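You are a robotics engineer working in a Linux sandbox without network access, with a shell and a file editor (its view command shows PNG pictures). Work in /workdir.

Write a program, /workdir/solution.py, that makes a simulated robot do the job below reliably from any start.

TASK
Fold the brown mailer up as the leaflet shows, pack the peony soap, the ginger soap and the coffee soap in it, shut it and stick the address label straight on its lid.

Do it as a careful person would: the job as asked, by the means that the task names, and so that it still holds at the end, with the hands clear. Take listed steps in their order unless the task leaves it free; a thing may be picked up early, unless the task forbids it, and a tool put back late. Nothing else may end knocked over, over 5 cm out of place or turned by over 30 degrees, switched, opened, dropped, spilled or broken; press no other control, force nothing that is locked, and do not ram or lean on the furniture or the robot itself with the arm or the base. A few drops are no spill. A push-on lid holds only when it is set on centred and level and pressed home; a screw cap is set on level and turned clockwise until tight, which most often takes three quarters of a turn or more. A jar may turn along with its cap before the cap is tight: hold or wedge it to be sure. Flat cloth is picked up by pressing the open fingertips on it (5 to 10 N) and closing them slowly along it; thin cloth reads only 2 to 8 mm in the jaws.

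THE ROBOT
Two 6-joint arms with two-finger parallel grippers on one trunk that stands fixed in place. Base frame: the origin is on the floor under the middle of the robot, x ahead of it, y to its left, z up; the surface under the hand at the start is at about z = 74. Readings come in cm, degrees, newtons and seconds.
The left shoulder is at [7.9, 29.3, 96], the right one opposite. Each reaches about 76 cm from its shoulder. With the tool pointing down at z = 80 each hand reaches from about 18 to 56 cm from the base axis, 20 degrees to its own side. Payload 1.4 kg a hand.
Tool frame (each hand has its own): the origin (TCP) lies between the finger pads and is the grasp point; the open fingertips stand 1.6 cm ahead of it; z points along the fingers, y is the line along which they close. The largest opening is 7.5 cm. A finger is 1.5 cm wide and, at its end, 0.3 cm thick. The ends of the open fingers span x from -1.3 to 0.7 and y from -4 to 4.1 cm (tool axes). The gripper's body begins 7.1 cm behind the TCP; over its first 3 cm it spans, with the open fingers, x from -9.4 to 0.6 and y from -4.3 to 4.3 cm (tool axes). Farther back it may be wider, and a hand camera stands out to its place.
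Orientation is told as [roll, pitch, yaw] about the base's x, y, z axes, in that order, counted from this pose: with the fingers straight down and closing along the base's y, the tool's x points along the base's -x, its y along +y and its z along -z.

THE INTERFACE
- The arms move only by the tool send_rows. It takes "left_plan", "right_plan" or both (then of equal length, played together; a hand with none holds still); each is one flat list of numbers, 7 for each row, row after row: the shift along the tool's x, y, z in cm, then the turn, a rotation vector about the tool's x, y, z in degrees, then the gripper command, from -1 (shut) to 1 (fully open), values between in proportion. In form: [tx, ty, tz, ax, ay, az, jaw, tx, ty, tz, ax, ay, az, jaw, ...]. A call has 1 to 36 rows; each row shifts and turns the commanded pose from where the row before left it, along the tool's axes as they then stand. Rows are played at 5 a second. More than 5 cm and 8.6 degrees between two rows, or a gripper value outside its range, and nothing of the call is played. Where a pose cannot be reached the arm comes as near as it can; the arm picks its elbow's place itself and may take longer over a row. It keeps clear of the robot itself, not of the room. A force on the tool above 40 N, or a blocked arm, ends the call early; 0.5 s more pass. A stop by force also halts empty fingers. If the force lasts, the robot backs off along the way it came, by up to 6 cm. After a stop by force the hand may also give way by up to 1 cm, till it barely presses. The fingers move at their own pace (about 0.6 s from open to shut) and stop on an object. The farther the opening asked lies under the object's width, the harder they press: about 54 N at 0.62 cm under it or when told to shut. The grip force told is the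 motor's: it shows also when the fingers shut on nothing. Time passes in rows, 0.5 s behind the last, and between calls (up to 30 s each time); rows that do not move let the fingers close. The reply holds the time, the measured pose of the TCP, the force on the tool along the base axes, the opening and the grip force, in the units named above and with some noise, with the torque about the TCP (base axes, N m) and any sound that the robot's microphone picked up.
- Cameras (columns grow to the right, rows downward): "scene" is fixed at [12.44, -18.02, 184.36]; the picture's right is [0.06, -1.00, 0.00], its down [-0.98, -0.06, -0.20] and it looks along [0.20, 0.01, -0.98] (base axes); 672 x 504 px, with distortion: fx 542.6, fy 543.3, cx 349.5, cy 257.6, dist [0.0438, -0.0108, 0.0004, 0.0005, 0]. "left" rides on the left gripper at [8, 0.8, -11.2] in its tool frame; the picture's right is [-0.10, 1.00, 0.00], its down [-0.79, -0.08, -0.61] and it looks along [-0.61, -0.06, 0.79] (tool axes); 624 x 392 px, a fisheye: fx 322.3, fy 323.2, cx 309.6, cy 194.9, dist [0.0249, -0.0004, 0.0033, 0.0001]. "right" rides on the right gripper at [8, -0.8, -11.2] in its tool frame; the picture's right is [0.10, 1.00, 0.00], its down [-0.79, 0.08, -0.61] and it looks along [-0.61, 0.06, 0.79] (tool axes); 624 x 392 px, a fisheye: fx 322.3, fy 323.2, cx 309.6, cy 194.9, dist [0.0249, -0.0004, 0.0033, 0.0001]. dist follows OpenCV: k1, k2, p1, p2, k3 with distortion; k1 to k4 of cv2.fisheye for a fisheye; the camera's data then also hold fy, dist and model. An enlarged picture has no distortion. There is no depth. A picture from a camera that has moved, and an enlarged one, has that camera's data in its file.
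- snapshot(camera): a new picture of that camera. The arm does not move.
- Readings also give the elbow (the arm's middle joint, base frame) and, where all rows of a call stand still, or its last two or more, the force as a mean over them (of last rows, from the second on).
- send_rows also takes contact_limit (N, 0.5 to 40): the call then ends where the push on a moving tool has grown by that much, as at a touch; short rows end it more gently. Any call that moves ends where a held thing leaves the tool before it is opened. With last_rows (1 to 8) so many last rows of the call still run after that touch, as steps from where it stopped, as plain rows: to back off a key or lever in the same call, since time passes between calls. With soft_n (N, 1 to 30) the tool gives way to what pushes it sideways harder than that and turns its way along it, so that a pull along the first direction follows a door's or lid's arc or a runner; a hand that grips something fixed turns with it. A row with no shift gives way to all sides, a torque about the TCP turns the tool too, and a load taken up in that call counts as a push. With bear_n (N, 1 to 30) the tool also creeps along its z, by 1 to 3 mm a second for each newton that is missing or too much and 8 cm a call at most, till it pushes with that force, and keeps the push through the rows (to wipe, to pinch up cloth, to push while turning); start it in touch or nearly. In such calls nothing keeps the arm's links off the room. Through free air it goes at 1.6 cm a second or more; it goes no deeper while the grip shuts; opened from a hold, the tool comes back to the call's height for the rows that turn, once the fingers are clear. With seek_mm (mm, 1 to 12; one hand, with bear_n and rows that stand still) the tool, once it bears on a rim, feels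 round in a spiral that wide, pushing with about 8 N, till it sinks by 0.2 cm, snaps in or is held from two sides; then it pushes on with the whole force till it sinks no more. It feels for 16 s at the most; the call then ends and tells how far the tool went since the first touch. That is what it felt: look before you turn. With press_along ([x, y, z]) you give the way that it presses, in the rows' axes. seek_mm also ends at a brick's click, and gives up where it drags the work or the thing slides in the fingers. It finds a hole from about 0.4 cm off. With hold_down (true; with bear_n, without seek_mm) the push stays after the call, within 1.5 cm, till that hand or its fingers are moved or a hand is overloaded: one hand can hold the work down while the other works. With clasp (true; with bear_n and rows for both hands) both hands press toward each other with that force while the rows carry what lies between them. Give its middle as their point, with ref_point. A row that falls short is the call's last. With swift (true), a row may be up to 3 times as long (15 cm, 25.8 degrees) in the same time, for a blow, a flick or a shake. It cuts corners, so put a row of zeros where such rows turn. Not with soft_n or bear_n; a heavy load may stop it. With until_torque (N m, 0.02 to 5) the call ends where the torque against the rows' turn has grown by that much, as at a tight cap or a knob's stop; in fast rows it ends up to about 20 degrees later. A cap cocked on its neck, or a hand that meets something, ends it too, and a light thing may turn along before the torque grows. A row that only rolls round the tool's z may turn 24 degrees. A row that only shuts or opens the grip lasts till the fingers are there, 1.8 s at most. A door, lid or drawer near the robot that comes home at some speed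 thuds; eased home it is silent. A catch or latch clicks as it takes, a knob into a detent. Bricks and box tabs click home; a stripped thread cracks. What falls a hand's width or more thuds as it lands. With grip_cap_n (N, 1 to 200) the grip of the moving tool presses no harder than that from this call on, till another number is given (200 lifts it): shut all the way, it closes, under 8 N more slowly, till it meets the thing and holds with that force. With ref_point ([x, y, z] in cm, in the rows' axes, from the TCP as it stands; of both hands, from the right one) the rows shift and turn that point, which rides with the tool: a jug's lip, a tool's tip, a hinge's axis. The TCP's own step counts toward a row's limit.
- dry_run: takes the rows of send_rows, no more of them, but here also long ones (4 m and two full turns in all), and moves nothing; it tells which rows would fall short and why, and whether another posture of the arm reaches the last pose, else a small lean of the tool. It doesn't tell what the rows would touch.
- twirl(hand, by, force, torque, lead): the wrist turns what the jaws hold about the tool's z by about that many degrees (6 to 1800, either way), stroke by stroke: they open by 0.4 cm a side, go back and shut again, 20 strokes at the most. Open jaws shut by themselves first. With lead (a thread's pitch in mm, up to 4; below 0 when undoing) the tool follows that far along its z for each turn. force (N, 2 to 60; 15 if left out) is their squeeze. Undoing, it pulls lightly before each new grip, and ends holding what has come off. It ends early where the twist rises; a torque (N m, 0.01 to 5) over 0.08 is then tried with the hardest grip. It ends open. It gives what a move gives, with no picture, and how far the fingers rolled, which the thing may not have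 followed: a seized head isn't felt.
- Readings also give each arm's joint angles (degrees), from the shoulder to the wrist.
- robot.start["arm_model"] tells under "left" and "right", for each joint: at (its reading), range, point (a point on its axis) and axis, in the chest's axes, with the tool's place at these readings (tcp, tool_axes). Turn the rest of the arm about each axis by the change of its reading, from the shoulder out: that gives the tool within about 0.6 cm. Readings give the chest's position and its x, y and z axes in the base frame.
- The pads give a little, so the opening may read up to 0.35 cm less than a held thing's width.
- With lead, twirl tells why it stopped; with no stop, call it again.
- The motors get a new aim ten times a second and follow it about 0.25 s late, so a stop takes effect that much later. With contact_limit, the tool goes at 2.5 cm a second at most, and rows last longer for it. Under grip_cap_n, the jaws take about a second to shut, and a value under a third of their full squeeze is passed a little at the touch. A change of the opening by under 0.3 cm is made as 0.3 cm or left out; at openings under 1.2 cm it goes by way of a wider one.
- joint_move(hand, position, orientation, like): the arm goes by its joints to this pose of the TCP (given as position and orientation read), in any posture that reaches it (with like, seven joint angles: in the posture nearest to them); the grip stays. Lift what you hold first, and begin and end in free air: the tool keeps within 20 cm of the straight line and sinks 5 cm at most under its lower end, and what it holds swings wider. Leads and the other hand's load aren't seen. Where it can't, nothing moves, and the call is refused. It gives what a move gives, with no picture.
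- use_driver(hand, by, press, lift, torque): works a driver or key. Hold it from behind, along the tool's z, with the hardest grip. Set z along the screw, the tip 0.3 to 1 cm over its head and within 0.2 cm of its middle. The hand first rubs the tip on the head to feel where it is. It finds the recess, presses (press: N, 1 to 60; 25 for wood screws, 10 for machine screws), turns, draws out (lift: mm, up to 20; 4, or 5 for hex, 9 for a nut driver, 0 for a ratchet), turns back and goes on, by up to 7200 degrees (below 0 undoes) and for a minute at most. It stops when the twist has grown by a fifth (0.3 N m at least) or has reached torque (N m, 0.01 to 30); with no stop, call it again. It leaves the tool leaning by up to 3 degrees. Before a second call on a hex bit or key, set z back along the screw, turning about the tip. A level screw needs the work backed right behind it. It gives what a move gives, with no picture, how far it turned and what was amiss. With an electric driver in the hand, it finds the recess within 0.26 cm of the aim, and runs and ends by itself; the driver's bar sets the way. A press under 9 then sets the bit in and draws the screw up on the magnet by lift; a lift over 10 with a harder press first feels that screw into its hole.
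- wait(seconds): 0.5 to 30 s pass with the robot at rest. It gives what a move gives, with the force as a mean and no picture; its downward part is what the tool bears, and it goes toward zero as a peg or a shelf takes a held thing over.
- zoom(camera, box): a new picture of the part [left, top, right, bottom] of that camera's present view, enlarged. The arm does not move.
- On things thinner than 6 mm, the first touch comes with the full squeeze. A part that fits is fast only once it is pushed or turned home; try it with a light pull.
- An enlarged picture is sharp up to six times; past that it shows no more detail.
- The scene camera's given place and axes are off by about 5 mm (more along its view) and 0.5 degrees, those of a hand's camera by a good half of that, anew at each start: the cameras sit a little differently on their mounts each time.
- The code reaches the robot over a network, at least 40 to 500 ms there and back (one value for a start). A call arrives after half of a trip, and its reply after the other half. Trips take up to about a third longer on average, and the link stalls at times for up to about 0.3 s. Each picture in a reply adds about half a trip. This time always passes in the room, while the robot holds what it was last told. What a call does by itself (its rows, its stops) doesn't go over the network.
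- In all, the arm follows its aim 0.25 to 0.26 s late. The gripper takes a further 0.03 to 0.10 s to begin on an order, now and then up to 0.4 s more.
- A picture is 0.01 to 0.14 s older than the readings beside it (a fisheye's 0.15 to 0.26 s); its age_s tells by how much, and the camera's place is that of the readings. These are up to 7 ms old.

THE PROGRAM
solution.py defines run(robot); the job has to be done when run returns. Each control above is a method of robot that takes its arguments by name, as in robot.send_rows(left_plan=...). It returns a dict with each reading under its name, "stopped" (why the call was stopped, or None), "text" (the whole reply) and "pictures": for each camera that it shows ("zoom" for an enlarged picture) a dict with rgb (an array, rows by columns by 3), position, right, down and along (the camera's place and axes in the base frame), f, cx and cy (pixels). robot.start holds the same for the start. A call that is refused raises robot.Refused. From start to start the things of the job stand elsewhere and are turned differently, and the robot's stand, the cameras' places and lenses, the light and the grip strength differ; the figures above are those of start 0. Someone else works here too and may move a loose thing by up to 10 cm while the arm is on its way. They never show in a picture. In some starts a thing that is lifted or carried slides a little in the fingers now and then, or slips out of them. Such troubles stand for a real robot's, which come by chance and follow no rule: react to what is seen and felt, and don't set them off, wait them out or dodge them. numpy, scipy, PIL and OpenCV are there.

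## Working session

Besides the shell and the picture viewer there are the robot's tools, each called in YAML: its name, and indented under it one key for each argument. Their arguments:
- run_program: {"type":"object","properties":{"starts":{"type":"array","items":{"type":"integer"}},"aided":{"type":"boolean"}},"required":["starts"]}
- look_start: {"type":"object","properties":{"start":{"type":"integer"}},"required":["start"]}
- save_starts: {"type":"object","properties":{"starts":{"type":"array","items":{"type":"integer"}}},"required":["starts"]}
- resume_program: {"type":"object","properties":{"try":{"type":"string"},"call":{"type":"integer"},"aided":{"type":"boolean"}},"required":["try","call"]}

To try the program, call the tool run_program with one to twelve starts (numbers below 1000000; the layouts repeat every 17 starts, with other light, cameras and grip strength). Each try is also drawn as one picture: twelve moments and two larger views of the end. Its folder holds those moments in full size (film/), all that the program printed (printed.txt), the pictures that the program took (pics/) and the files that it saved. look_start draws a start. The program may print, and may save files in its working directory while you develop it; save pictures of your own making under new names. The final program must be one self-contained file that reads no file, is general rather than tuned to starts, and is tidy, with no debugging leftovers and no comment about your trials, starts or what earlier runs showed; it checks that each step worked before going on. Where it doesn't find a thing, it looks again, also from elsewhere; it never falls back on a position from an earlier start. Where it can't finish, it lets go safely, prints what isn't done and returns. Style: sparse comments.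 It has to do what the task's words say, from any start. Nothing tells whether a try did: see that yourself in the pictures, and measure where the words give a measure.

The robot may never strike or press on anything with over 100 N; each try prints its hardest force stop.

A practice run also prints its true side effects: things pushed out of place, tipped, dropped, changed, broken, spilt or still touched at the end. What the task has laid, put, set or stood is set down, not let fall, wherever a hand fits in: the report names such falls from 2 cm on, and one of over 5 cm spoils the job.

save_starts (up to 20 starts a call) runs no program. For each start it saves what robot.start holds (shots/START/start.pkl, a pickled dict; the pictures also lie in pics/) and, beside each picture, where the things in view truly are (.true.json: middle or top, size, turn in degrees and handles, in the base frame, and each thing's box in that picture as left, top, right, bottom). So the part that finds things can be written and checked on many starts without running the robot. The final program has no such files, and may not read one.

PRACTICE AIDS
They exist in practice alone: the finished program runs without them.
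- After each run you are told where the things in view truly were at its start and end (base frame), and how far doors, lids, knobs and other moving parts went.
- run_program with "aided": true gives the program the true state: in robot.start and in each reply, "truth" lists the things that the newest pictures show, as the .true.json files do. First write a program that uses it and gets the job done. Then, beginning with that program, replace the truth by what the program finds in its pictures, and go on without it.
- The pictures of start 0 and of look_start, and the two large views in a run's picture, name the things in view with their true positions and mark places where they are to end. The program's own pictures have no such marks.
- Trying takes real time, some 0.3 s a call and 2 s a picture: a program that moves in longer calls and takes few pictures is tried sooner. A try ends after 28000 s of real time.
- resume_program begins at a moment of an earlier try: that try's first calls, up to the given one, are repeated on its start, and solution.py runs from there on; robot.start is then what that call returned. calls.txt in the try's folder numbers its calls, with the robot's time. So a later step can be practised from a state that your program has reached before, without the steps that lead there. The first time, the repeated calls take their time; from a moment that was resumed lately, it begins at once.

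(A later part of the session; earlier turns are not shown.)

resume_program:
  try: "026_start10"
  call: 40
  aided: true

```text
start 10: the program crashed; ended at 201 s after 95 calls; force stops 2, the hardest at 40 N; side effects: none; picture: runs/040_start10/film.png
truly, at the start (base frame, cm): brown mailer middle [37.3, -3.3, 74.1], turned -107.0 degrees; peony soap middle [35.1, 31.4, 75.0], turned -165.0 degrees; brown mailer inside top [37.7, -3.4, 74.3], turned -107.0 degrees; ginger soap middle [59.8, 26.1, 75.0], turned -124.0 degrees; coffee soap middle [49.0, 29.2, 75.0], turned -1.0 degrees; address label middle [38.6, -40.0, 81.6], turned -86.0 degrees; brown mailer right outer wall middle [33.2, -16.9, 74.1], turned to -0.0 degrees (shut 90.0, open 0.0); brown mailer front wall middle [28.4, -0.6, 74.1], turned to 0.0 degrees (shut 90.0, open 0.0); brown mailer right front ear middle [24.7, -13.2, 74.1], turned to -0.0 degrees (shut 90.0, open 0.0); brown mailer right wall top middle [32.1, -20.5, 74.1], turned to 0.0 degrees (shut 90.0, open 0.0); brown mailer back wall middle [46.2, -6.0, 74.1], turned to -0.0 degrees (shut 90.0, open 0.0); brown mailer right back ear middle [42.3, -18.5, 74.1], turned to 0.0 degrees (shut 90.0, open 0.0); brown mailer right inner wall middle [31.0, -24.0, 74.1], turned to 0.0 degrees (shut 90.0, open 0.0); brown mailer left front ear middle [32.3, 11.9, 74.1], turned to -0.0 degrees (shut 90.0, open 0.0); brown mailer left outer wall middle [41.4, 10.3, 74.1], turned to -0.0 degrees (shut 90.0, open 0.0); brown mailer right lid wing middle [51.4, -20.3, 74.1], turned to 0.0 degrees (shut 90.0, open 0.0)
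truly, at the end (base frame, cm): brown mailer middle [34.4, -1.6, 74.2], turned -91.0 degrees; peony soap middle [35.1, 31.4, 75.0], turned -165.0 degrees; brown mailer inside top [34.8, -1.6, 74.3], turned -91.0 degrees; ginger soap middle [59.8, 26.1, 75.0], turned -124.0 degrees; coffee soap middle [49.0, 29.2, 75.0], turned -1.0 degrees; address label middle [38.6, -40.0, 81.6], turned -86.0 degrees; brown mailer left front ear middle [25.5, 11.7, 74.2], turned to 1.4 degrees (shut 90.0, open 0.0); brown mailer front wall middle [25.1, -1.4, 74.2], turned to 0.0 degrees (shut 90.0, open 0.0); brown mailer right inner wall middle [33.9, -23.0, 75.6], turned to 25.4 degrees (shut 90.0, open 0.0); brown mailer left outer wall middle [34.7, 12.6, 74.2], turned to 0.1 degrees (shut 90.0, open 0.0); brown mailer right wall top middle [34.0, -19.6, 74.2], turned to -0.6 degrees (shut 90.0, open 0.0); brown mailer right outer wall middle [34.1, -15.9, 74.2], turned to 0.1 degrees (shut 90.0, open 0.0); brown mailer right back ear middle [43.2, -14.9, 74.2], turned to 0.0 degrees (shut 90.0, open 0.0); brown mailer left wall top middle [34.7, 16.4, 74.2], turned to -0.5 degrees (shut 90.0, open 0.0); brown mailer left inner wall middle [34.8, 19.7, 75.7], turned to 28.4 degrees (shut 90.0, open 0.0); brown mailer right front ear middle [24.9, -14.6, 74.2], turned to 0.1 degrees (shut 90.0, open 0.0)
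truly, parts that move: brown mailer right outer wall turns from 90 (shut) to 0 (open) degrees: -0 at the start, -0.1 to 0.2 on the way, 0.1 at the end; brown mailer front wall turns from 90 (shut) to 0 (open) degrees: 0 at the start, -5.7 to 1 on the way, 0 at the end; brown mailer right front ear turns from 90 (shut) to 0 (open) degrees: -0 at the start, -0 to 0.1 on the way, 0.1 at the end; brown mailer right wall top turns from 90 (shut) to 0 (open) degrees: 0 at the start, -0.7 to 6.1 on the way, -0.6 at the end; brown mailer back wall turns from 90 (shut) to 0 (open) degrees: -0 at the start, -0.2 to -0 on the way, -0.2 at the end; brown mailer right back ear turns from 90 (shut) to 0 (open) degrees: 0 at the start, 0 to 0 on the way, 0 at the end; brown mailer right inner wall turns from 90 (shut) to 0 (open) degrees: 0 at the start, 0 to 60.7 on the way, 25.4 at the end; brown mailer left front ear turns from 90 (shut) to 0 (open) degrees: -0 at the start, -0 to 1.9 on the way, 1.4 at the end
 7.3 -0.8] e[-0.6 1.3 -0.8][3. 1. 0.] x[-0. 1. 0.] w7.5 M[-0.2 0.1] -0  
  !! 116 |left hand out of reach, approached as far as the arm can: row 1 (row 1: the arm would meet the robot's body; short by 1.6 cm and 3.0 degrees)
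clamp l[-4.9 7.5 0. ] e[ 0.8 1.5 -0.3][4. 1. 2.] x[ 0. -4. -21.] w6.5 M[1.3 0.1] -0  |left hand out of reach, approached as far as the arm can: row 1 (row 1: the arm would meet the robot's body; short by 1.6 cm and 3.0 degrees)
rolled l[-4.7 7.4 0.1] e[ 0.9 1.4 -0.2][4. 3. 4.] x[ -4. -4. -26.] w6.5 M[1.3 0.1] -0  
rolled l[-4.6 7.2 0.2] e[ 1.3 1.2 -0.5][3. 2. 3.] x[ -6. -4. -21.] w5.5 M[1.2 0.1] -0  
  look120  [133 136] [34.32 -0.95] -1.6 
  look122  [131 136] [34.39 -0.93] -1.7 
drawn l[-12.4 6.3 0.1] e[1.1 0.3 0.1][1. 0. 1.] x[ -4. -7. -32.] w6.3 g4 M[ 0. -0.7] 1 tilt0 z74.3 F-2 lfe2 
spanned l[-12.5 6.3 -0.1] e[ 1. 0.3 -0.1][1. 2. 1.] x[ -0. -6. -27.] w7.5 M[-0.1 -0.7] 1 tilt1 z74.7 F-6 
  !! 130 |stopped in row 4 (left hand): the force on the tool passed its limit at 40 N (the readings are from after the stop); the commanded pose is now the measured one
clamp l[-5.1 6.3 0.3] e[ 0. -0.1 0.1][-0. -0. -0.] x[ 0. -0. -1.] w6.4 M[ 0. -0.7] 1  
  !! 132 |left hand out of reach, approached as far as the arm can: row 2 (row 2: the arm would meet the robot's body; short by 1.8 cm and 3.0 degrees)
rolled l[-5.5 6.7 0.2] e[ 0.2 0.7 -0.1][2. 1. 1.] x[ 0. -2. -21.] w6.5 M[ 0. -0.7] 1 tilt0 z74.3 F-3 |left hand out of reach, approached as far as the arm can: row 2 (row 2: the arm would meet the robot's body; short by 1.8 cm and 3.0 degrees)
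rolled l[-5. 6.2 0.3] e[ 0.9 0.2 -0.4][ 2. -0. 1.] x[ -2. -1. -14.] w5.4 M[ 0. -0.7] 1  
  look135  [138 140] [34.36 -1.33] -1.4 
Traceback (most recent call last):
  File "solution.py", line 1348, in run
    pry_front(J,'left');S(J,'done',[])
    ~~~~~~~~~^^^^^^^^^^
  File "solution.py", line 1086, in pry_front
    pry(job, hand, "front", "front", (-HALF_X, 6), (-1, 0), WALL, [tilted(-90, a, -90) for a in (12, 20, 27)], 48, 14)
    ~~~^^^^^^^^^^^^^^^^^^^^^^^^^^^^^^^^^^^^^^^^^^^^^^^^^^^^^^^^^^^^^^^^^^^^^^^^^^^^^^^^^^^^^^^^^^^^^^^^^^^^^^^^^^^^^^^
  File "solution.py", line 1074, in pry
    raise Failed(f"the {own(hand, name)} flap would not lift")
<run_path>.Failed: the front flap would not lift
```

```bash
cd /workdir; head -30 runs/040_start10/printed.txt; ls; ls src exp; wc -l src/*.py
```

```text
  look43  [110 120] [39.17 -1.57] -1.0 
drawn l[-0.1 25.5 -0.1] e[-0.1 -0.3 -0.1][ 0. -0. -0.] x[ -0. 2. -15.] w6.4 M[-0.1 0.3] -0  
spanned l[-0.2 25.4 -0. ] e[-0.2 -0.3 -0. ][-1. 0. -0.] x[-1. 0. -5.] w7.5 M[-0.1 0.3] -0  
clamp l[-0.4 17.6 0.1] e[-0.4 0.2 -0.1][ 1. 0. -1.] x[ -1. 0. -13.] w6.9 g4 M[-0.1 -0.4] -0  
rolled l[-0.2 17.6 0.3] e[-0.2 0.2 -0.1][ 1. 1. -1.] x[ -0. 1. -15.] w6.8 M[-0.1 -0.4] -0 li13 lt9 
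rolled l[-0.2 17.6 0.6] e[-0.2 0.1 -0.1][ 0. 1. -0.] x[ 0. -0. -15.] w6.0 g4 M[-0.1 -0.5] -0 li64 lt0 
  look53  [118 127] [39.04 -1.15] -1.3 li0/29 lt26/-1
done M[ 0.1 -0.2] 0 li29 
  look56  [111 121] [39.04 -1.25] -1.4 
drawn r[-0.2 25.5 -0.2] e[-0.2 -0.3 -0.2][0. 0. 0.] x[ -0. 2. -15.] w6.3 M[-0. -0.5] 0  
spanned r[-0.2 25.5 -0.1] e[-0.2 -0.3 -0.1][-2. 0. 0.] x[-0. 0. -5.] w7.5 M[-0. -0.5] 0  
clamp r[-0.3 17.7 0. ] e[-0.3 0.3 -0.2][ 1. 0. -0.] x[ -0. 0. -14.] w7.0 g3 M[-0. -0.] 0  
rolled r[-0.3 17.5 0. ] e[-0.3 0.2 -0.3][-0. 1. 0.] x[ 0. 2. -13.] w6.9 g13 M[-0. -0.] 0 ri14 rt6 
rolled r[-0.4 17.5 0.2] e[-0.4 0.1 -0.4][-1. 1. 0.] x[ 1. -1. -13.] w6.1 g13 M[-0. 0.2] 0 ri61 rt1 
  look66  [127 138] [38.79 -1.69] -1.2 ri1/26 rt23/-1
done M[ 0.1 -0. ] 0 ri26 
  look69  [131 136] [38.65 -1.69] -1.0 
drawn l[-13.3 6.4 -0. ] e[ 0.3 0.4 -0. ][ 1. -0. 1.] x[ -2. -1. -17.] w6.3 M[-0.2 0.1] 0  
spanned l[-13.4 6.2 0. ] e[0.2 0.2 0. ][ 1. -0. 0.] x[-0. -0. -7.] w7.5 M[-0.2 0.1] 0  
clamp l[-5.8 6.7 0.1] e[-0.2 0.7 -0.2][1. 1. 2.] x[ 0. -1. -17.] w6.6 g5 M[0.7 0.1] 0  
rolled l[-5.7 6.5 0.1] e[ 0. 0.5 -0.2][1. 1. 2.] x[ -3. -0. -13.] w6.2 M[0.7 0.1] 0  
rolled l[-5.4 6.3 0.2] e[ 0.5 0.3 -0.4][1. 0. 2.] x[ -2. -0. -14.] w5.5 M[0.6 0.1] 0  
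  look79  [131 136] [38.11 -1.44] -0.0 
  look81  [133 136] [38.1 -1.5] -0.1 
  !! 84 |stopped in row 3 (left hand): the force on the tool passed its limit at 40 N (the readings are from after the stop); the commanded pose is now the measured one
drawn l[-13.4 6.4 -0.2] e[ 0. -0. 0.][-0. -0. -0.] x[-0. -0. -1.] w7.0 g4 M[-0. -0.2] 0  
spanned l[-14.4 7.5 -0.8] e[-0.9 1.5 -0.8][ 4. 1. -1.] x[ 0. -0. -2.] w7.5 M[-0.5 0.2] 0  
clamp l[-5.2 7.5 0. ] e[ 0.5 1.5 -0.3][ 3. -1. 1.] x[ -1. -2. -16.] w6.6 M[1.3 0.2] 0  
rolled l[-5.1 6.4 0.1] e[ 0.6 0.4 -0.3][ 0. -0. 2.] x[ -3. 0. -13.] w6.2 M[1.3 0.2] 0  
rolled l[-4.8 6.1 0.2] e[ 1. 0.1 -0.5][ 1. -1. 2.] x[ -3. -0. -14.] w5.5 M[1.2 0.2] 0  
__pycache__
ana1.py
ana10.py
ana11.py
ana12.py
ana13.py
ana2.py
ana3.py
ana4.py
ana5.py
ana6.py
ana7.py
ana8.py
ana9.py
build.sh
dev.py
dry.py
exp
lag.pkl
lg.py
maps.py
mont.py
off.py
pics
pnp.pkl
rect0.py
relook.py
resume.txt
runs
shots
solution.py
src
start0
t1.py
t2.py
t3.py
tab.py
tq.py
exp:
e1.py
e10.py
e11.py
e12.py
e13.py
e14.py
e15.py
e16.py
e17.py
e18.py
e19.py
e2.py
e20.py
e21.py
e3.py
e4.py
e5.py
e6.py
e7.py
e8.py
e9.py
h.py

src:
a_geom.py
b_camera.py
c_robot.py
d_mailer.py
e_track.py
h_job.py
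j_fold.py
  113 src/a_geom.py
   55 src/b_camera.py
  317 src/c_robot.py
  130 src/d_mailer.py
  265 src/e_track.py
   93 src/h_job.py
  255 src/j_fold.py
 1228 total
```

```bash
cd /workdir; cat src/h_job.py src/j_fold.py
```

```text
def facing(along, closing):
    """Tool axes for fingers that point along one direction and close along another."""
    z = unit(along)
    y = unit(closing - z * dot(z, np.asarray(closing, float)))
    return np.column_stack([np.cross(y, z), y, z])


def tilted(yaw=0.0, lean=0.0, toward=0.0):
    """Tool axes: fingers down, turned by yaw, then leant so that they point toward a compass direction."""
    return rot(rot(EZ, toward) @ -EY, lean) @ rot(EZ, yaw) @ TOOL_DOWN


def tip_of(T, opening, finger):
    """Where a fingertip (1 or -1 along the tool's y, 0 for the middle) is."""
    return apply(T, (0.3, finger * (opening / 2 + 0.12) if finger else 0, 1.6))


def touch(place, R, opening=None, finger=0, force=(0, 0, 0), torque=(0, 0, 0)):
    """The step that puts a fingertip at a place."""
    tip = tip_of(np.eye(4), opening, finger)
    return Step(pose(np.asarray(place, float) - R @ tip, R), opening, force, tip, torque)


def own(hand, name):
    """A panel's name, given its name in the mirror image that the hand's steps are written in."""
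    return re.sub("left|right", lambda m: hand if m.group() == "left" else OTHER[hand], name)


class Job:
    def __init__(self, robot):
        self.robot = robot
        self.arms = Arms(robot)
        self.track = Tracker(self.arms)
        self.scene = Camera(robot.start["pictures"]["scene"])

    @property
    def place(self):
        return self.track.place

    @property
    def angles(self):
        return self.track.angles

    def picture(self, source):
        if source in HANDS:
            return View(source, self.robot.snapshot(camera=source)["pictures"][source], self.arms)
        uv = self.scene.project(apply(self.place, box_corners((-14, 28), (-26, 26), (0, 16))))
        low, high = np.clip([uv.min(axis=0), uv.max(axis=0)], 0, self.scene.size).astype(int).tolist()
        return View(source, self.robot.zoom(camera="scene", box=low + high)["pictures"]["zoom"], self.arms)

    def look(self, *sources, shapes=()):
        views = [self.picture(source) for source in sources]
        self.found = self.track.fit(views, shapes)
        return views

    def measure(self, hand, name, guess, low, high, *sources):
        """Looks for a crease's angle. The name is the one in the hand's mirror image."""
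        name = own(hand, name)
        self.look(*sources, shapes=[{name: a} for a in (guess, *np.arange(low, high + 1, 3))])
        return self.angles[name]

    def move(self, paths, **options):
        """Moves hands by steps in the mailer's frame. They are written for the left hand and mirrored for the right."""
        paths = {h: [step.mirrored(SIDE[h]) for step in as_steps(p)] for h, p in paths.items()}
        return self.arms.move(paths, self.place, **options)

    def at(self, hand):
        return Step(inv(self.place) @ self.arms[hand].at).mirrored(SIDE[hand]).T

    def tip(self, hand, finger=0):
        return tip_of(self.at(hand), self.arms[hand].width, finger)

    def angles_for(self, hand):
        """The creases' angles as they are in the mirror image that the hand's steps are written in."""
        return {name: self.angles[own(hand, name)] for name in CREASES}

    def travel(self, goals, height=9.0):
        """Moves hands over the mailer, with the fingertips at least this high on the way."""
        paths = {}
        for hand, goal in goals.items():
            here = Step(self.at(hand), self.arms[hand].step.opening)
            up = [lifted(s, EZ * max(0, height + 1.6 - s.T[2, 3])) for s in (here, goal)]
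            paths[hand] = up + [goal]
        self.move(paths, rest=2)

    def margin(self, hand, path):
        return min(self.arms[hand].margin(self.place @ step.mirrored(SIDE[hand]).T) for step in as_steps(path))

    def choose(self, hand, options, path):
        """The first option whose path the arm follows with ease, or else the one it follows best."""
        return max(options, key=lambda option: min(7.0, self.margin(hand, path(option))))


CREASE_LENGTH = {"front": 21, "back": 21, "lid": 19.5, "tuck": 18.4, "side": 11.6, "wing": 10.5, "ear": 6.25}


def set_by(angle):
    """The angle to which a crease springs back after being bent so far."""
    return max(0.0, 0.6 * (angle - 15))


def resistance(kind, angle, rest):
    """The torque (N cm) that holds a crease at an angle, given the angle at which it rests."""
    peak = max(angle, max(rest, 0) / 0.6 + 15)
    share = max(0.0, angle - set_by(peak)) / (peak - set_by(peak))
    return CREASE_LENGTH[kind] * np.interp(peak, (30, 90), (3.2, 2.1)) * share


def sweep(start, end, step=10):
    return np.linspace(start, end, int(np.ceil(abs(end - start) / step)) + 1)


def lifted(step, by, opening=None):
    return Step(shifted(step.T, by), step.opening if opening is None else opening)


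def pushing(frame, edge, outward, R, finger, depth, force=0.0, away=None, opening=5.0):
    """The step in which a finger lies against the outer face of a panel, depth inside a point of its edge.

    While the panel is still low the finger also bears on that edge, to carry it by friction.
    """
    edge = apply(frame, (*edge, CARD / 2))
    along, push = frame[:3, :3] @ vec(*outward, 0), frame[:3, 2]
    slant = min(0, wrap(atan2(R[:, 2] @ push, -R[:, 2] @ along) - 60) + 60)
    down, side = push * sin(slant) - along * cos(slant), push * cos(slant) + along * sin(slant)
    away = max(-1.0, slant / 35) if away is None else away
    tip = edge + min(depth, (edge[2] - 0.6) / max(0.1, -down[2]) if slant else depth) * down - (0.25 + away) * side
    return touch(tip, R, opening, finger, force * push)


def land(job, steps):
    """Brings hands down gently until they press as their steps say."""
    job.move({h: [lifted(s, 1.5 * EZ), lifted(s, 0.8 * EZ)] for h, s in steps.items()}, speed=8, rest=1)
    job.arms.settle(*steps)
    job.move({h: [lifted(s, z * EZ) for z in (0.4, 0.1, -0.2)] + [lifted(s, 0).toward(s, x) for x in (0.3, 0.6, 1)]
              for h, s in steps.items()})


def hold_base(job, hand, x, y, R, opening):
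    step = touch((x, y, CARD), R, opening, force=(0, 0, -22))
    job.travel({hand: lifted(step, 3 * EZ)})
    land(job, {hand: step})


def pry(job, hand, name, kind, hinge, outward, length, postures, angle, enough):
    """Clamps a flap between a fingertip behind its crease and one at its edge and rolls it up, till it stays up enough."""
    hinge, outward = vec(*hinge, CARD), vec(*outward, 0)
    axis, inner = np.cross(outward, EZ), -np.sign(postures[0][:, 1] @ outward)
    clamp, press = max(10, 1.8 * resistance(kind, 15, 0) / length), vec(0, 0, -17)
    span, behind = min(OPEN, length + 1.2), 0.4

    def planted(opening, roll, share):
        """The outer fingertip stands on the table, and the inner one bears a share of the push."""
        step = touch(hinge * (1, 1, 0) + (length + 0.92) * outward, rot(axis, roll) @ R, opening, -inner)
        return Step(step.T, opening, press * (0.5 + share), tip_of(np.eye(4), opening, inner * (2 * share - 1)))

    def rolled(R, a):
        step = touch(hinge - behind * outward, rot(axis, a - 2) @ R, length + behind - 0.3 - a / 150, inner, press,
                     resistance(kind, a, rest) * axis)
        step.opening -= np.interp(a, (20, 40), (0.4, 1.0))
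        return step

    rest = job.angles[own(hand, name)]
    R = job.choose(hand, postures, lambda R: rolled(R, angle))
    turns = [a for a in (0, 0, 1, 2, 4, 7, *sweep(10, angle, 5)) if job.margin(hand, rolled(R, a)) > 2]
    for _ in range(5):
        if rest > enough:
            return
        down = planted(span, -2.3, 0.4)
        job.travel({hand: lifted(down, (2.5 + length * sin(rest)) * EZ)})
        job.look(hand)
        land(job, {hand: down})
        job.move({hand: [planted(span - x, -2.3, 0.4) for x in (0.4, 0.8, 1.2)]}, rest=4, grip_cap_n=clamp)
        S(job, 'drawn', [hand], -inner)
        if span < length + 1.2:
            job.move({hand: [planted(span - 1.2, -8, 0)] * 2 + [planted(span - x, -8, 0) for x in (0.8, 0.4, 0, 0)]})
            S(job, 'spanned', [hand], -inner)
            job.move({hand: planted(span, -2.3, 0.7)}, spin=15, rest=1)
        job.track.place = job.place @ pose(((job.tip(hand, -inner) - hinge) @ outward - 0.12 - length) * outward * (1, SIDE[hand], 1))
        job.move({hand: rolled(R, 0)}, rest=3)
        S(job, 'clamp', [hand], inner)
        job.move({hand: [rolled(R, a) for a in turns[:9]]})
        S(job, 'rolled', [hand], inner)
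        job.move({hand: [rolled(R, a) for a in turns[9:]]})
        S(job, 'rolled', [hand], inner)
        free = touch(hinge + 0.3 * EZ, rot(axis, turns[-1] - 2) @ R, OPEN, inner)
        job.move({hand: [free, touch(hinge + 2 * EZ, rot(axis, 25) @ R, OPEN, inner), touch(hinge + 7 * EZ, R, OPEN, inner)]},
                 rest=2, grip_cap_n=200)
        job.track.may_have_moved(0.4, 1.5)
        rest = job.measure(hand, name, 0, 6, enough + 18, hand)
    if rest < enough:
        raise Failed(f"the {own(hand, name)} flap would not lift")


def pry_side(job, hand):
    pry(job, hand, "left top", "side", (0, TOP_Y), (0, 1), INNER_END - TOP_Y, [tilted(0, a, 0) for a in (10, 18, 26)], 62, 12)


def pry_back_ear(job, hand):
    pry(job, hand, "left back ear", "ear", (8.6, EAR_Y), (0, 1), EAR_END - EAR_Y, [tilted(0, a, 0) for a in (15, 22, 28)], 55, 14)


def pry_front(job, hand):
    pry(job, hand, "front", "front", (-HALF_X, 6), (-1, 0), WALL, [tilted(-90, a, -90) for a in (12, 20, 27)], 48, 14)


def push_over(job, hand, name, kind, edge, outward, R, angle, depth):
    """Folds a raised flap over with the shut fingers, while the other hand holds the blank."""
    angles = job.angles_for(hand)
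    rest = angles[name]
    lever = np.subtract(edge, PANELS[name][1]) @ outward - depth
    finger = np.sign(R[:, 1] @ vec(*outward, 0))

    def step(a, force=0.0, away=None):
        return pushing(fold({**angles, name: a})[name], edge, outward, R, finger, depth, force, away)

    def bracing(push):
        brace = hold.placed(np.eye(4))
        brace.load[:2] -= 0.8 * push.load[:2] * (1, -1)
        return brace

    hold = job.arms[OTHER[hand]].step.placed(inv(job.place)).mirrored(SIDE[OTHER[hand]])
    start = step(rest, away=0.8)
    job.travel({hand: lifted(start, 4 * EZ)})
    job.move({hand: lifted(start, 0.2 * EZ)}, speed=8, rest=1)
    job.arms.settle(hand)
    arc = [step(a, resistance(kind, a, rest) / lever) for a in (rest, rest, *sweep(rest, 60, 5), *sweep(70, angle))]
    job.move({hand: arc, OTHER[hand]: [bracing(s) for s in arc]}, speed=8, rest=1)
    S(job, 'over', [hand], finger)
    force = resistance(kind, angle, rest) / lever
    for _ in range(3):
        behind = job.tip(hand, finger)[2] - tip_of(arc[-1].T, arc[-1].opening, finger)[2]
        if behind < 0.15 or force > 24:
            break
        force = min(25, force + 10 * behind)
        job.move({hand: [step(angle, force)] * 2}, rest=1)
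        S(job, 'more', [hand], finger)
    back = [step(a, resistance(kind, a, set_by(angle)) / lever, 0.0) for a in sweep(angle, set_by(angle), 15)]
    clear = step(set_by(angle) - 8, away=1.0)
    job.move({hand: back + [clear, lifted(clear, 5 * EZ)]}, speed=12)


def fold_back_ear(job, hand):
    hold_base(job, OTHER[hand], 1, 5.5, tilted(0, 5, 0), 5)
    push_over(job, hand, "left back ear", "ear", (8.7, EAR_END), (0, 1), tilted(0, 30, -50), 168, 1.6)


def fold_front(job, hand):
    hold_base(job, OTHER[hand], 3.8, 5.5, tilted(0, 5, 0), OPEN)
    push_over(job, hand, "front", "front", (-HALF_X - WALL, 6.5), (-1, 0), rot(EY, -18) @ tilted(-90, 27, -90), 163, 1.8)


def on_front(angle, y, height, force=(0, 0, 0), opening=0.0, lean=20):
    """The step that has the front wall between the fingertips, at a height along the wall."""
    wall = fold({"front": angle})["front"]
    return touch(apply(wall, (-HALF_X - height, y, CARD / 2)), rot(EY, angle - 90) @ tilted(-90, lean, -90), opening, force=force)


def hold_front(job, hand, y=5.5):
    rest = job.angles["front"]
    job.travel({hand: on_front(rest, y, 9, opening=3)})
    job.move({hand: on_front(rest, y, 4.3, opening=3)}, speed=10, rest=1)
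    job.arms.grip({hand: 0})
    job.move({hand: on_front(88, y, 4.3, (0, 0, -10))}, speed=5, rest=1)


def let_go_front(job, hand, y=5.5):
    rest = job.angles["front"]
    job.move({hand: [on_front(rest, y, 4.3), on_front(rest, y, 4.3, opening=3), on_front(rest, y, 9, opening=3)]}, speed=12)


def fold_front_ear(job, hand):
    """Swings an ear of the standing front wall inward, while the other hand holds that wall."""
    R = tilted(0, 12, -90)
    rest = job.angles_for(hand)["left front ear"]

    def step(a, force=0.0, away=0.0):
        ear = fold({"front": 88, "left front ear": a})["left front ear"]
        behind = np.interp(a, (-45, 0, 40, 90), (3.0, 2.4, 1.7, 0.45)) + away
        return touch(apply(ear, (-HALF_X - 3.8, EAR_Y + 3.4, CARD / 2 - behind)), R, 0, force=force * ear[:3, 2])

    start = step(rest, away=1.0)
    job.travel({hand: lifted(start, 5 * EZ)})
    job.move({hand: start}, speed=10, rest=1)
    job.move({hand: [step(a, resistance("ear", a, rest) / 3.4) for a in sweep(rest, 170)]}, speed=8, rest=1)
    S(job, 'over')
    back = [step(a, resistance("ear", a, 93) / 3.4) for a in sweep(170, 93, 15)]
    clear = step(85, away=0.8)
    job.move({hand: back + [clear, lifted(clear, 5 * EZ)]}, speed=12)


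def on_back_ear(start, angle, opening=0.0, press=0.0, lean=3.0):
    """The step that has a standing back ear between the fingers: taken at one angle of the back wall, turned to another."""
    R = tilted(0, lean, 0)
    middle = apply(fold({"back": start, "left back ear": 90})["left back ear"], (HALF_X + 3.3, EAR_Y + 2.8, CARD / 2))
    hinge = vec(HALF_X, EAR_Y, CARD / 2)
    T = turn_about(hinge, -EY, angle - start) @ touch(middle - 0.5 * R[:, 2], R).T
    torque = resistance("back", angle, 0) if press else 0
    return Step(T, opening, -press * EZ, apply(inv(T), hinge), -torque * EY)


def raise_back(job):
    """Lifts the back wall by its ears, hand over hand. The right hand goes on holding it, and with it the blank."""
    stages = [("right", 0, 29), ("left", 29, 58), ("right", 58, 87)]
    job.travel({h: lifted(on_back_ear(a, a, 3.5), 5 * EZ) for h, a, _ in stages[:2]})
    for k, (hand, start, end) in enumerate(stages):
        job.move({hand: [lifted(on_back_ear(start, start, 3.5), 5 * EZ), on_back_ear(start, start, 3.5)]}, speed=12, rest=1)
        job.arms.settle(hand)
        job.arms.grip({hand: 0})
        if k:
            free = on_back_ear(stages[k - 1][1], start, 3.5)
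            job.move({hand: [on_back_ear(start, start, press=17)] * 3,
                      OTHER[hand]: [free, free, free, Step(free.T @ pose((0, 0, -5)), 3.5)]}, speed=12)
            S(job, 'over', [hand])
        job.move({hand: [on_back_ear(start, a, press=17) for a in (start, *sweep(start, end, 6))]}, rest=1)
        S(job, 'raised', [hand])
    job.track.expect({"back": 87}, 5)


def at_side(y, z, tilt, lean, opening, force=(0, 0)):
    """The step with the inner fingertip at a place in the box's cross-section."""
    return touch((0.3, y, z), rot(EX, -tilt) @ tilted(0, lean, 0), opening, -1, (0, *force))


def roll_side(job, hand):
    """Carries a side wall up near its corner, then rolls the inner wall over the ears till the fingers have both."""
    start = at_side(25.7, 1.2, 45, 12, 0)
    job.travel({hand: lifted(start, 5 * EZ)})
    job.move({hand: start}, speed=8, rest=1)
    job.arms.settle(hand)
    job.move({hand: [at_side(22.5, 1.2, 45, 12, 0), at_side(19.7, 1.6, 45, 12, 0)]}, speed=6, rest=1)
    S(job, 'under', [hand], -1)
    arc = []
    for a in sweep(14, 104, 6):
        reach = np.interp(a, (14, 50, 104), (9.0, 8.7, 8.1))
        arc.append(at_side(HALF_Y + reach * cos(a), 0.14 + reach * sin(a), 45, min(27, 9 + a / 4), np.interp(a, (35, 75), (0, 4.5)),
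                           resistance("side", a - 8, 0) / 10 * vec(-sin(a), cos(a))))
    for part in (arc[:5], arc[5:11], arc[11:]):
        job.move({hand: part}, speed=8, rest=1)
        S(job, 'arc', [hand], -1)
    for y, z, tilt, opening, force in ((6.9, 7.5, 35, 4.9, (-3, -3)), (6.0, 5.5, 15, 5.0, (-2, -4)), (6.5, 3.7, 5, 4.3, (-2, -4)),
                                       (7.9, 2.4, 0, 2.9, (-2, -4)), (9.7, 1.8, 0, 1.1, (-2, -3))):
        job.move({hand: at_side(y, z, tilt, 27, opening, force)}, speed=5, rest=1)
        S(job, 'roll', [hand], -1)
    job.arms.grip({hand: 0})
    S(job, 'squeezed', [hand], -1)
```

```bash
cd /workdir; cat src/a_geom.py src/c_robot.py
```

```text
import re

import cv2
import numpy as np
from scipy import ndimage, optimize
from scipy.spatial.transform import Rotation

HANDS = ("left", "right")
SIDE = {"left": 1.0, "right": -1.0}
OTHER = {"left": "right", "right": "left"}
TOOL_DOWN = np.diag([-1.0, 1.0, -1.0])
EX, EY, EZ = np.eye(3)
TABLE = 74.0
OPEN = 7.5


class Failed(Exception):
    pass


def vec(*a):
    return np.array(a, float)


def norm(v):
    return np.linalg.norm(v, axis=-1)


def unit(v):
    v = np.asarray(v, float)
    return v / np.maximum(norm(v), 1e-12)[..., None]


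def dot(a, b):
    return np.sum(a * b, axis=-1)


def sin(a):
    return np.sin(np.radians(a))


def cos(a):
    return np.cos(np.radians(a))


def atan2(y, x):
    return np.degrees(np.arctan2(y, x))


def wrap(a, period=360.0):
    return (a + period / 2) % period - period / 2


def from_rotvec(v):
    return cv2.Rodrigues(np.radians(np.asarray(v, float)))[0]


def rot(axis, angle):
    return from_rotvec(unit(axis) * angle)


def rotvec(R):
    return Rotation.from_matrix(R).as_rotvec(degrees=True)


def pose(p=(0, 0, 0), R=None):
    T = np.eye(4)
    T[:3, 3] = p
    if R is not None:
        T[:3, :3] = R
    return T


def inv(T):
    return pose(-T[:3, :3].T @ T[:3, 3], T[:3, :3].T)


def apply(T, P):
    return np.asarray(P, float) @ T[:3, :3].T + T[:3, 3]


def turn_about(point, axis, angle):
    R = rot(axis, angle)
    return pose(point - R @ np.asarray(point, float), R)


def shifted(T, d):
    return pose(T[:3, 3] + d, T[:3, :3])


def nudged(T, twist):
    """T shifted and turned about its own origin, along the base axes."""
    return pose(T[:3, 3] + twist[:3], from_rotvec(twist[3:]) @ T[:3, :3])


def twist_between(A, B):
    return np.r_[B[:3, 3] - A[:3, 3], rotvec(B[:3, :3] @ A[:3, :3].T)]


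def blend(A, B, s):
    return nudged(A, s * twist_between(A, B))


def gap(A, B):
    return norm(twist_between(A, B).reshape(2, 3))


def heading(T):
    return atan2(T[1, 0], T[0, 0])


def on_table(x, y, turn):
    return pose((x, y, TABLE), rot(EZ, turn))


class Kinematics:
    """Closed-form inverse kinematics of one arm, from the robot's own arm model."""

    def __init__(self, model, chest):
        keep = [0, 1, 3, 4, 5, 6]
        self.q0 = np.array(model["at"])[keep]
        self.range = np.array(model["range"])[keep]
        self.point = np.array(model["point"])[keep] + chest
        self.axis = unit(np.array(model["axis"])[keep])
        u, _, v = np.linalg.svd(np.array(model["tool_axes"]).T)
        self.tool0 = pose(np.array(model["tcp"]) + chest, u @ v)
        p, a = self.point, self.axis
        wrist = p[4] + a[4] * ((p[5] - p[4]) @ a[4])
        self.wrist_in_tool = apply(inv(self.tool0), wrist)
        self.radial0 = np.cross(a[1], EZ)
        flat = [vec((x - p[0]) @ self.radial0, x[2]) for x in (p[1], p[2], p[3], wrist)]
        self.shoulder = flat[0]
        links = np.diff(flat, axis=0)
        self.length = norm(links)
        self.slope0 = atan2(links[:, 1], links[:, 0])

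    def frames(self, q):
        T, out = np.eye(4), []
        for p, a, d in zip(self.point, self.axis, q - self.q0):
            T = T @ turn_about(p, a, d)
            out.append(T)
        return np.array(out)

    def tool(self, q):
        return self.frames(q)[-1] @ self.tool0

    def joints(self, q):
        """A point on each joint's axis, the axes, and the tool's pose."""
        F = self.frames(q)
        R = F[:, :3, :3]
        return dot(R, self.point[:, None]) + F[:, :3, 3], dot(R, self.axis[:, None]), F[-1] @ self.tool0

    def solve(self, T):
        w = apply(T, self.wrist_in_tool) - self.point[0] * (1, 1, 0)
        radial = unit(w * (1, 1, 0))
        slope3 = atan2(T[2, 2], T[:3, 2] @ radial)
        d = vec(w @ radial, w[2]) - self.length[2] * vec(cos(slope3), sin(slope3)) - self.shoulder
        a, b, c = self.length[0], self.length[1], norm(d)
        slack = a + b - c
        c = min(c, a + b - 1e-6)
        line = atan2(d[1], d[0])
        slope1 = line + np.degrees(np.arccos(np.clip((a * a + c * c - b * b) / (2 * a * c), -1, 1)))
        slope2 = line - np.degrees(np.arccos(np.clip((b * b + c * c - a * a) / (2 * b * c), -1, 1)))
        sink = wrap(self.slope0 - (slope1, slope2, slope3))
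        swing = atan2(self.radial0[0] * radial[1] - self.radial0[1] * radial[0], self.radial0 @ radial)
        q = self.q0 + (swing * self.axis[0][2], sink[0], sink[1] - sink[0], wrap(sink[2] - sink[1]), 0, 0)
        for j, k in ((4, 2), (5, 0)):
            F = self.frames(q)[-1]
            n, have, want = F[:3, :3] @ self.axis[j], (F @ self.tool0)[:3, k], T[:3, k]
            q[j] += atan2(np.linalg.det([n, have, want]), have @ want - (have @ n) * (want @ n))
        q[5] = wrap(q[5])
        return q, slack

    def margin(self, T):
        """Degrees to the nearest joint limit; below zero the pose is out of reach."""
        q, slack = self.solve(T)
        return min(np.min(q - self.range[:, 0]), np.min(self.range[:, 1] - q), 10 * (slack - 0.5))


def read_pose(reply, hand):
    R = Rotation.from_euler("xyz", reply[hand + "_orientation"], degrees=True).as_matrix()
    return pose(reply[hand + "_position"], R @ TOOL_DOWN)


def screw(axis, point, origin):
    """Twist about origin of a one-degree turn about each given line."""
    axis = np.atleast_2d(axis)
    return np.hstack([np.radians(np.cross(axis, origin - point)), axis]).T


def slide(direction):
    direction = np.atleast_2d(direction)
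    return np.hstack([direction, 0 * direction]).T


class Step:
    """A pose of the hand, its opening, and the force and torque (N cm) that it is to exert at a point of it."""

    def __init__(self, T, opening=None, force=(0, 0, 0), point=(0.3, 0, 1.6), torque=(0, 0, 0)):
        self.T, self.opening = T, opening
        self.load = np.r_[force, np.cross(T[:3, :3] @ point, force) + torque].astype(float)

    def placed(self, frame, opening=None):
        step = Step(frame @ self.T, opening if self.opening is None else self.opening)
        step.load = (self.load.reshape(2, 3) @ frame[:3, :3].T).ravel()
        return step

    def mirrored(self, side):
        M = np.diag([1.0, side, 1.0, 1.0])
        step = Step(M @ self.T @ M, self.opening)
        step.load = self.load * (1, side, 1, side, 1, side)
        return step

    def toward(self, other, s):
        step = Step(blend(self.T, other.T, s), self.opening + s * (other.opening - self.opening))
        step.load = self.load + s * (other.load - self.load)
        return step


def as_steps(path):
    return [g if isinstance(g, Step) else Step(g) for g in (path if isinstance(path, list) else [path])]


class Arm:
    """One arm: where it truly is, given its readings, and what to command to get it somewhere."""

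    LAG = vec(0.32, 1.1, 0.87, 0.75, 0.6, 0.63)
    BIAS = vec(0, -0.13, -0.2, -0.1, 0, 0)
    STIFFNESS = vec(140, 140, 140, 17.5, 17.5, 17.5)
    PLAY = vec(0.22, 0.08, 0.06, 0.0, 0.08, 0.1)
    # Joint offsets, sag, link lengths, base shift, tool shift, passing error, camera mount.
    SPREAD = np.r_[1.3, 2.0, 2.5, 2.5, 2.0, 3.0, [0.7] * 3, [0.2] * 3, [0.5] * 3, [0.1] * 3,
                   [0.07] * 3, [0.15] * 3, [0.17] * 3, [0.2] * 3]
    PASSING, MOUNT = slice(18, 24), slice(24, 30)

    def __init__(self, name, start):
        self.name = name
        self.kin = Kinematics(start["arm_model"][name], np.array(start["chest position"]))
        self.error = np.zeros(len(self.SPREAD))
        self.aim = self.read = read_pose(start, name)
        self.eye = inv(self.read) @ Camera(start["pictures"][name]).T
        self.q = self.want = self.kin.solve(self.read)[0]
        self.way = np.zeros(6)
        self.trim = np.zeros((2, 6))
        self.step = Step(self.read, OPEN)
        self.width = OPEN
        self.force = np.zeros(3)

    def model(self, q, way, with_slopes=False):
        e = self.error
        points, axes, T = self.kin.joints(q)
        load = np.cross(apply(T, (-3, 0, -10)) - points[1:4], -EZ) @ axes[1] / 30
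        points, axes, T = self.kin.joints(q + e[:6] + np.r_[0, e[6:9] * load, 0, 0] - self.PLAY * way)
        shifts = slide(np.vstack([unit(np.diff(points[1:5], axis=0)), np.eye(3), T[:3, :3].T]))
        true = nudged(T, shifts @ e[9:18] + e[self.PASSING])
        if not with_slopes:
            return true
        turns = screw(axes, points, T[:3, 3])
        return true, np.hstack([turns, turns[:, 1:4] * load, shifts, np.eye(6)])

    def camera_pose(self, q):
        """The hand camera's true pose, and how its twist depends on the arm's errors."""
        T, slopes = self.model(q, self.push(), True)
        C = T @ nudged(self.eye, self.error[self.MOUNT])
        carry = np.hstack([slide(np.eye(3)), screw(np.eye(3), T[:3, 3], C[:3, 3])])
        return C, np.hstack([carry @ slopes, np.kron(np.eye(2), T[:3, :3])])

    def push(self):
        return np.tanh((self.kin.solve(self.aim)[0] - self.q) / 0.3)

    @property
    def goal(self):
        return self.step.T

    @property
    def at(self):
        return self.model(self.q, self.push())

    def update(self, reply):
        self.read = read_pose(reply, self.name)
        self.q = self.kin.solve(self.read)[0]
        self.width = reply[self.name + "_width"]
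        self.force = np.array(reply[self.name + "_wrist_force"])

    def reading_for(self, T, way):
        guess = T
        for _ in range(3):
            q = self.kin.solve(guess)[0]
            guess = guess @ inv(self.model(q, way)) @ T
        return guess

    def margin(self, T):
        return self.kin.margin(self.reading_for(T, 0.0))

    def rows(self, steps):
        """Commanded poses for steps; each joint is led by what its friction and its load hold it back."""
        out, want, way = [], self.want, self.way
        for step in steps:
            q = self.kin.solve(self.reading_for(step.T, 0.0))[0]
            loaded = q + step.load @ self.jacobian(q) / self.STIFFNESS
            way = np.clip(way + (loaded - want) / 0.15, -1, 1)
            self.trim = self.trim * np.exp(-np.abs(loaded - want) / 6)
            want = loaded
            led = np.clip(loaded + self.lead(q, way), *(self.kin.range + (0.3, -0.3)).T)
            out.append((self.kin.tool(led), step, want, way))
        return out

    def jacobian(self, q):
        points, axes, T = self.kin.joints(q)
        return np.hstack([np.cross(axes, T[:3, 3] - points), axes]).T

    def exerted(self, point=(0.3, 0, 1.6)):
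        """The force at a point of the hand that best explains how far the joints are held back."""
        J = self.jacobian(self.q)
        J = J[:3] + np.cross(J[3:].T, self.read[:3, :3] @ point).T
        behind = self.kin.solve(self.aim)[0] - self.q - self.BIAS - 0.7 * self.LAG * self.way
        return np.linalg.lstsq((J / self.STIFFNESS / self.LAG).T, behind / self.LAG, rcond=None)[0]

    def lead(self, q, way):
        points, axes, T = self.kin.joints(q)
        lever = np.abs(np.cross(apply(T, (-3, 0, -10)) - points, EZ) @ axes[1])
        lag = self.LAG + self.PLAY + (0, 0.033 * (lever[1] - 35), 0, 0.02 * lever[3], 0, 0)
        return way * (lag + np.where(way > 0, *self.trim)) + self.BIAS

    def miss(self):
        tips = [apply(T, [(0, 4, 1.6), (0, -4, 1.6)]) for T in (self.goal, self.at)]
        return norm(tips[0] - tips[1]).max()

    def correct(self):
        """Adds to each joint's lead what it fell short by in free air, or turns a joint round that went well past."""
        short = self.kin.solve(self.reading_for(self.goal, 0.0))[0] - (self.q - self.PLAY * self.push())
        self.way = self.way.copy()
        for j, size in enumerate((0.2, 0.2, 0.25, 0.4, 0.4, 0.8)):
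            if abs(self.way[j]) > 0.99 and self.way[j] * short[j] > 0:
                self.trim[int(short[j] < 0), j] += 0.8 * abs(short[j])
            elif abs(short[j]) > size:
                self.way[j] = np.sign(short[j])
                self.trim[int(short[j] < 0), j] = -0.15
        self.trim = np.clip(self.trim, -0.8, 0.8)

    def let_be(self):
        self.aim, self.want, self.way = self.read, self.q, np.zeros(6)
        self.step = Step(self.at, self.step.opening)


class Arms:
    """Turns paths of true hand poses into rows and keeps track of what was commanded."""

    def __init__(self, robot):
        self.robot = robot
        self.reply = robot.start
        self.arm = {h: Arm(h, robot.start) for h in HANDS}
        self.sounds = ""

    def __getitem__(self, hand):
        return self.arm[hand]

    def note(self, reply):
        self.reply = reply
        self.sounds += " ".join(line for line in reply["text"].splitlines() if "sound" in line)
        for arm in self.arm.values():
            arm.update(reply)

    def play(self, steps, **options):
        """Plays steps for one or both hands. Returns False where the call ended early."""
        rows = {h: self[h].rows(s) for h, s in steps.items()}
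        fine, last = [], {h: self[h].aim for h in rows}
        for row in zip(*rows.values()):
            far = np.max([gap(last[h], r[0]) for h, r in zip(rows, row)], axis=0)
            n = int(max(1, np.ceil(far[0] / 4.9), np.ceil(far[1] / 8.5)))
            fine += [{h: (blend(last[h], r[0], (i + 1) / n), *r[1:]) for h, r in zip(rows, row)} for i in range(n)]
            last = {h: r[0] for h, r in zip(rows, row)}
        for first in range(0, len(fine), 36):
            part, plans = fine[first:first + 36], {}
            for h in rows:
                aims = [self[h].aim] + [row[h][0] for row in part]
                plans[h + "_plan"] = []
                for before, after, row in zip(aims, aims[1:], part):
                    change = inv(before) @ after
                    jaw = np.clip(2 * row[h][1].opening / OPEN - 1, -1, 1)
                    plans[h + "_plan"] += [round(float(x), 4) for x in (*change[:3, 3], *rotvec(change[:3, :3]), jaw)]
            reply = self.robot.send_rows(**plans, **options)
            ended = re.search(r"(?:as far as the arm can:|stopped in) row (\d+)", reply["text"])
            for h, row in part[min(int(ended.group(1)), len(part)) - 1 if ended else -1].items():
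                self[h].aim, self[h].step, self[h].want, self[h].way = row
            self.note(reply)
            if "now the measured one" in reply["text"]:
                idle = {h: self[h].step for h in HANDS if h not in rows}
                for arm in self.arm.values():
                    arm.let_be()
                if "left the tool" in reply["text"]:
                    left = fine[first + min(int(ended.group(1)), len(part)) - 1:]
                    return self.play({h: [idle[h] if h in idle else row[h][1] for row in left] for h in HANDS}, **options)
                if idle:
                    self.play({h: [step] * 2 for h, step in idle.items()})
            if ended or reply["stopped"]:
                return False
        return True

    def move(self, paths, frame=np.eye(4), speed=20.0, spin=40.0, rest=0, **options):
        """Moves hands in step through lists of steps or plain poses, given in a frame."""
        paths = {h: as_steps(p) for h, p in paths.items()}
        last = {h: self[h].step for h in paths}
        steps = {h: [] for h in paths}
        for k in range(max(map(len, paths.values()))):
            goals = {h: p[min(k, len(p) - 1)].placed(frame, last[h].opening) for h, p in paths.items()}
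            far = np.max([gap(last[h].T, goals[h].T) for h in paths], axis=0)
            n = int(max(1, np.ceil(5 * far[0] / speed - 0.05), np.ceil(5 * far[1] / spin - 0.05)))
            for h in paths:
                steps[h] += [last[h].toward(goals[h], (i + 1) / n) for i in range(n)]
            last = goals
        return self.play({h: s + s[-1:] * rest for h, s in steps.items()}, **options)

    def settle(self, *hands, within=0.3):
        for _ in range(2):
            off = [h for h in hands if self[h].miss() > within]
            if not off:
                break
            for h in off:
                self[h].correct()
            self.play({h: [self[h].step] * 2 for h in off})

    def grip(self, openings, **options):
        steps = {h: self[h].step.placed(np.eye(4)) for h in openings}
        for h, opening in openings.items():
            steps[h].opening = opening
        self.play({h: [step] for h, step in steps.items()}, **options)

    def wait(self, seconds):
        self.note(self.robot.wait(seconds=seconds))
```

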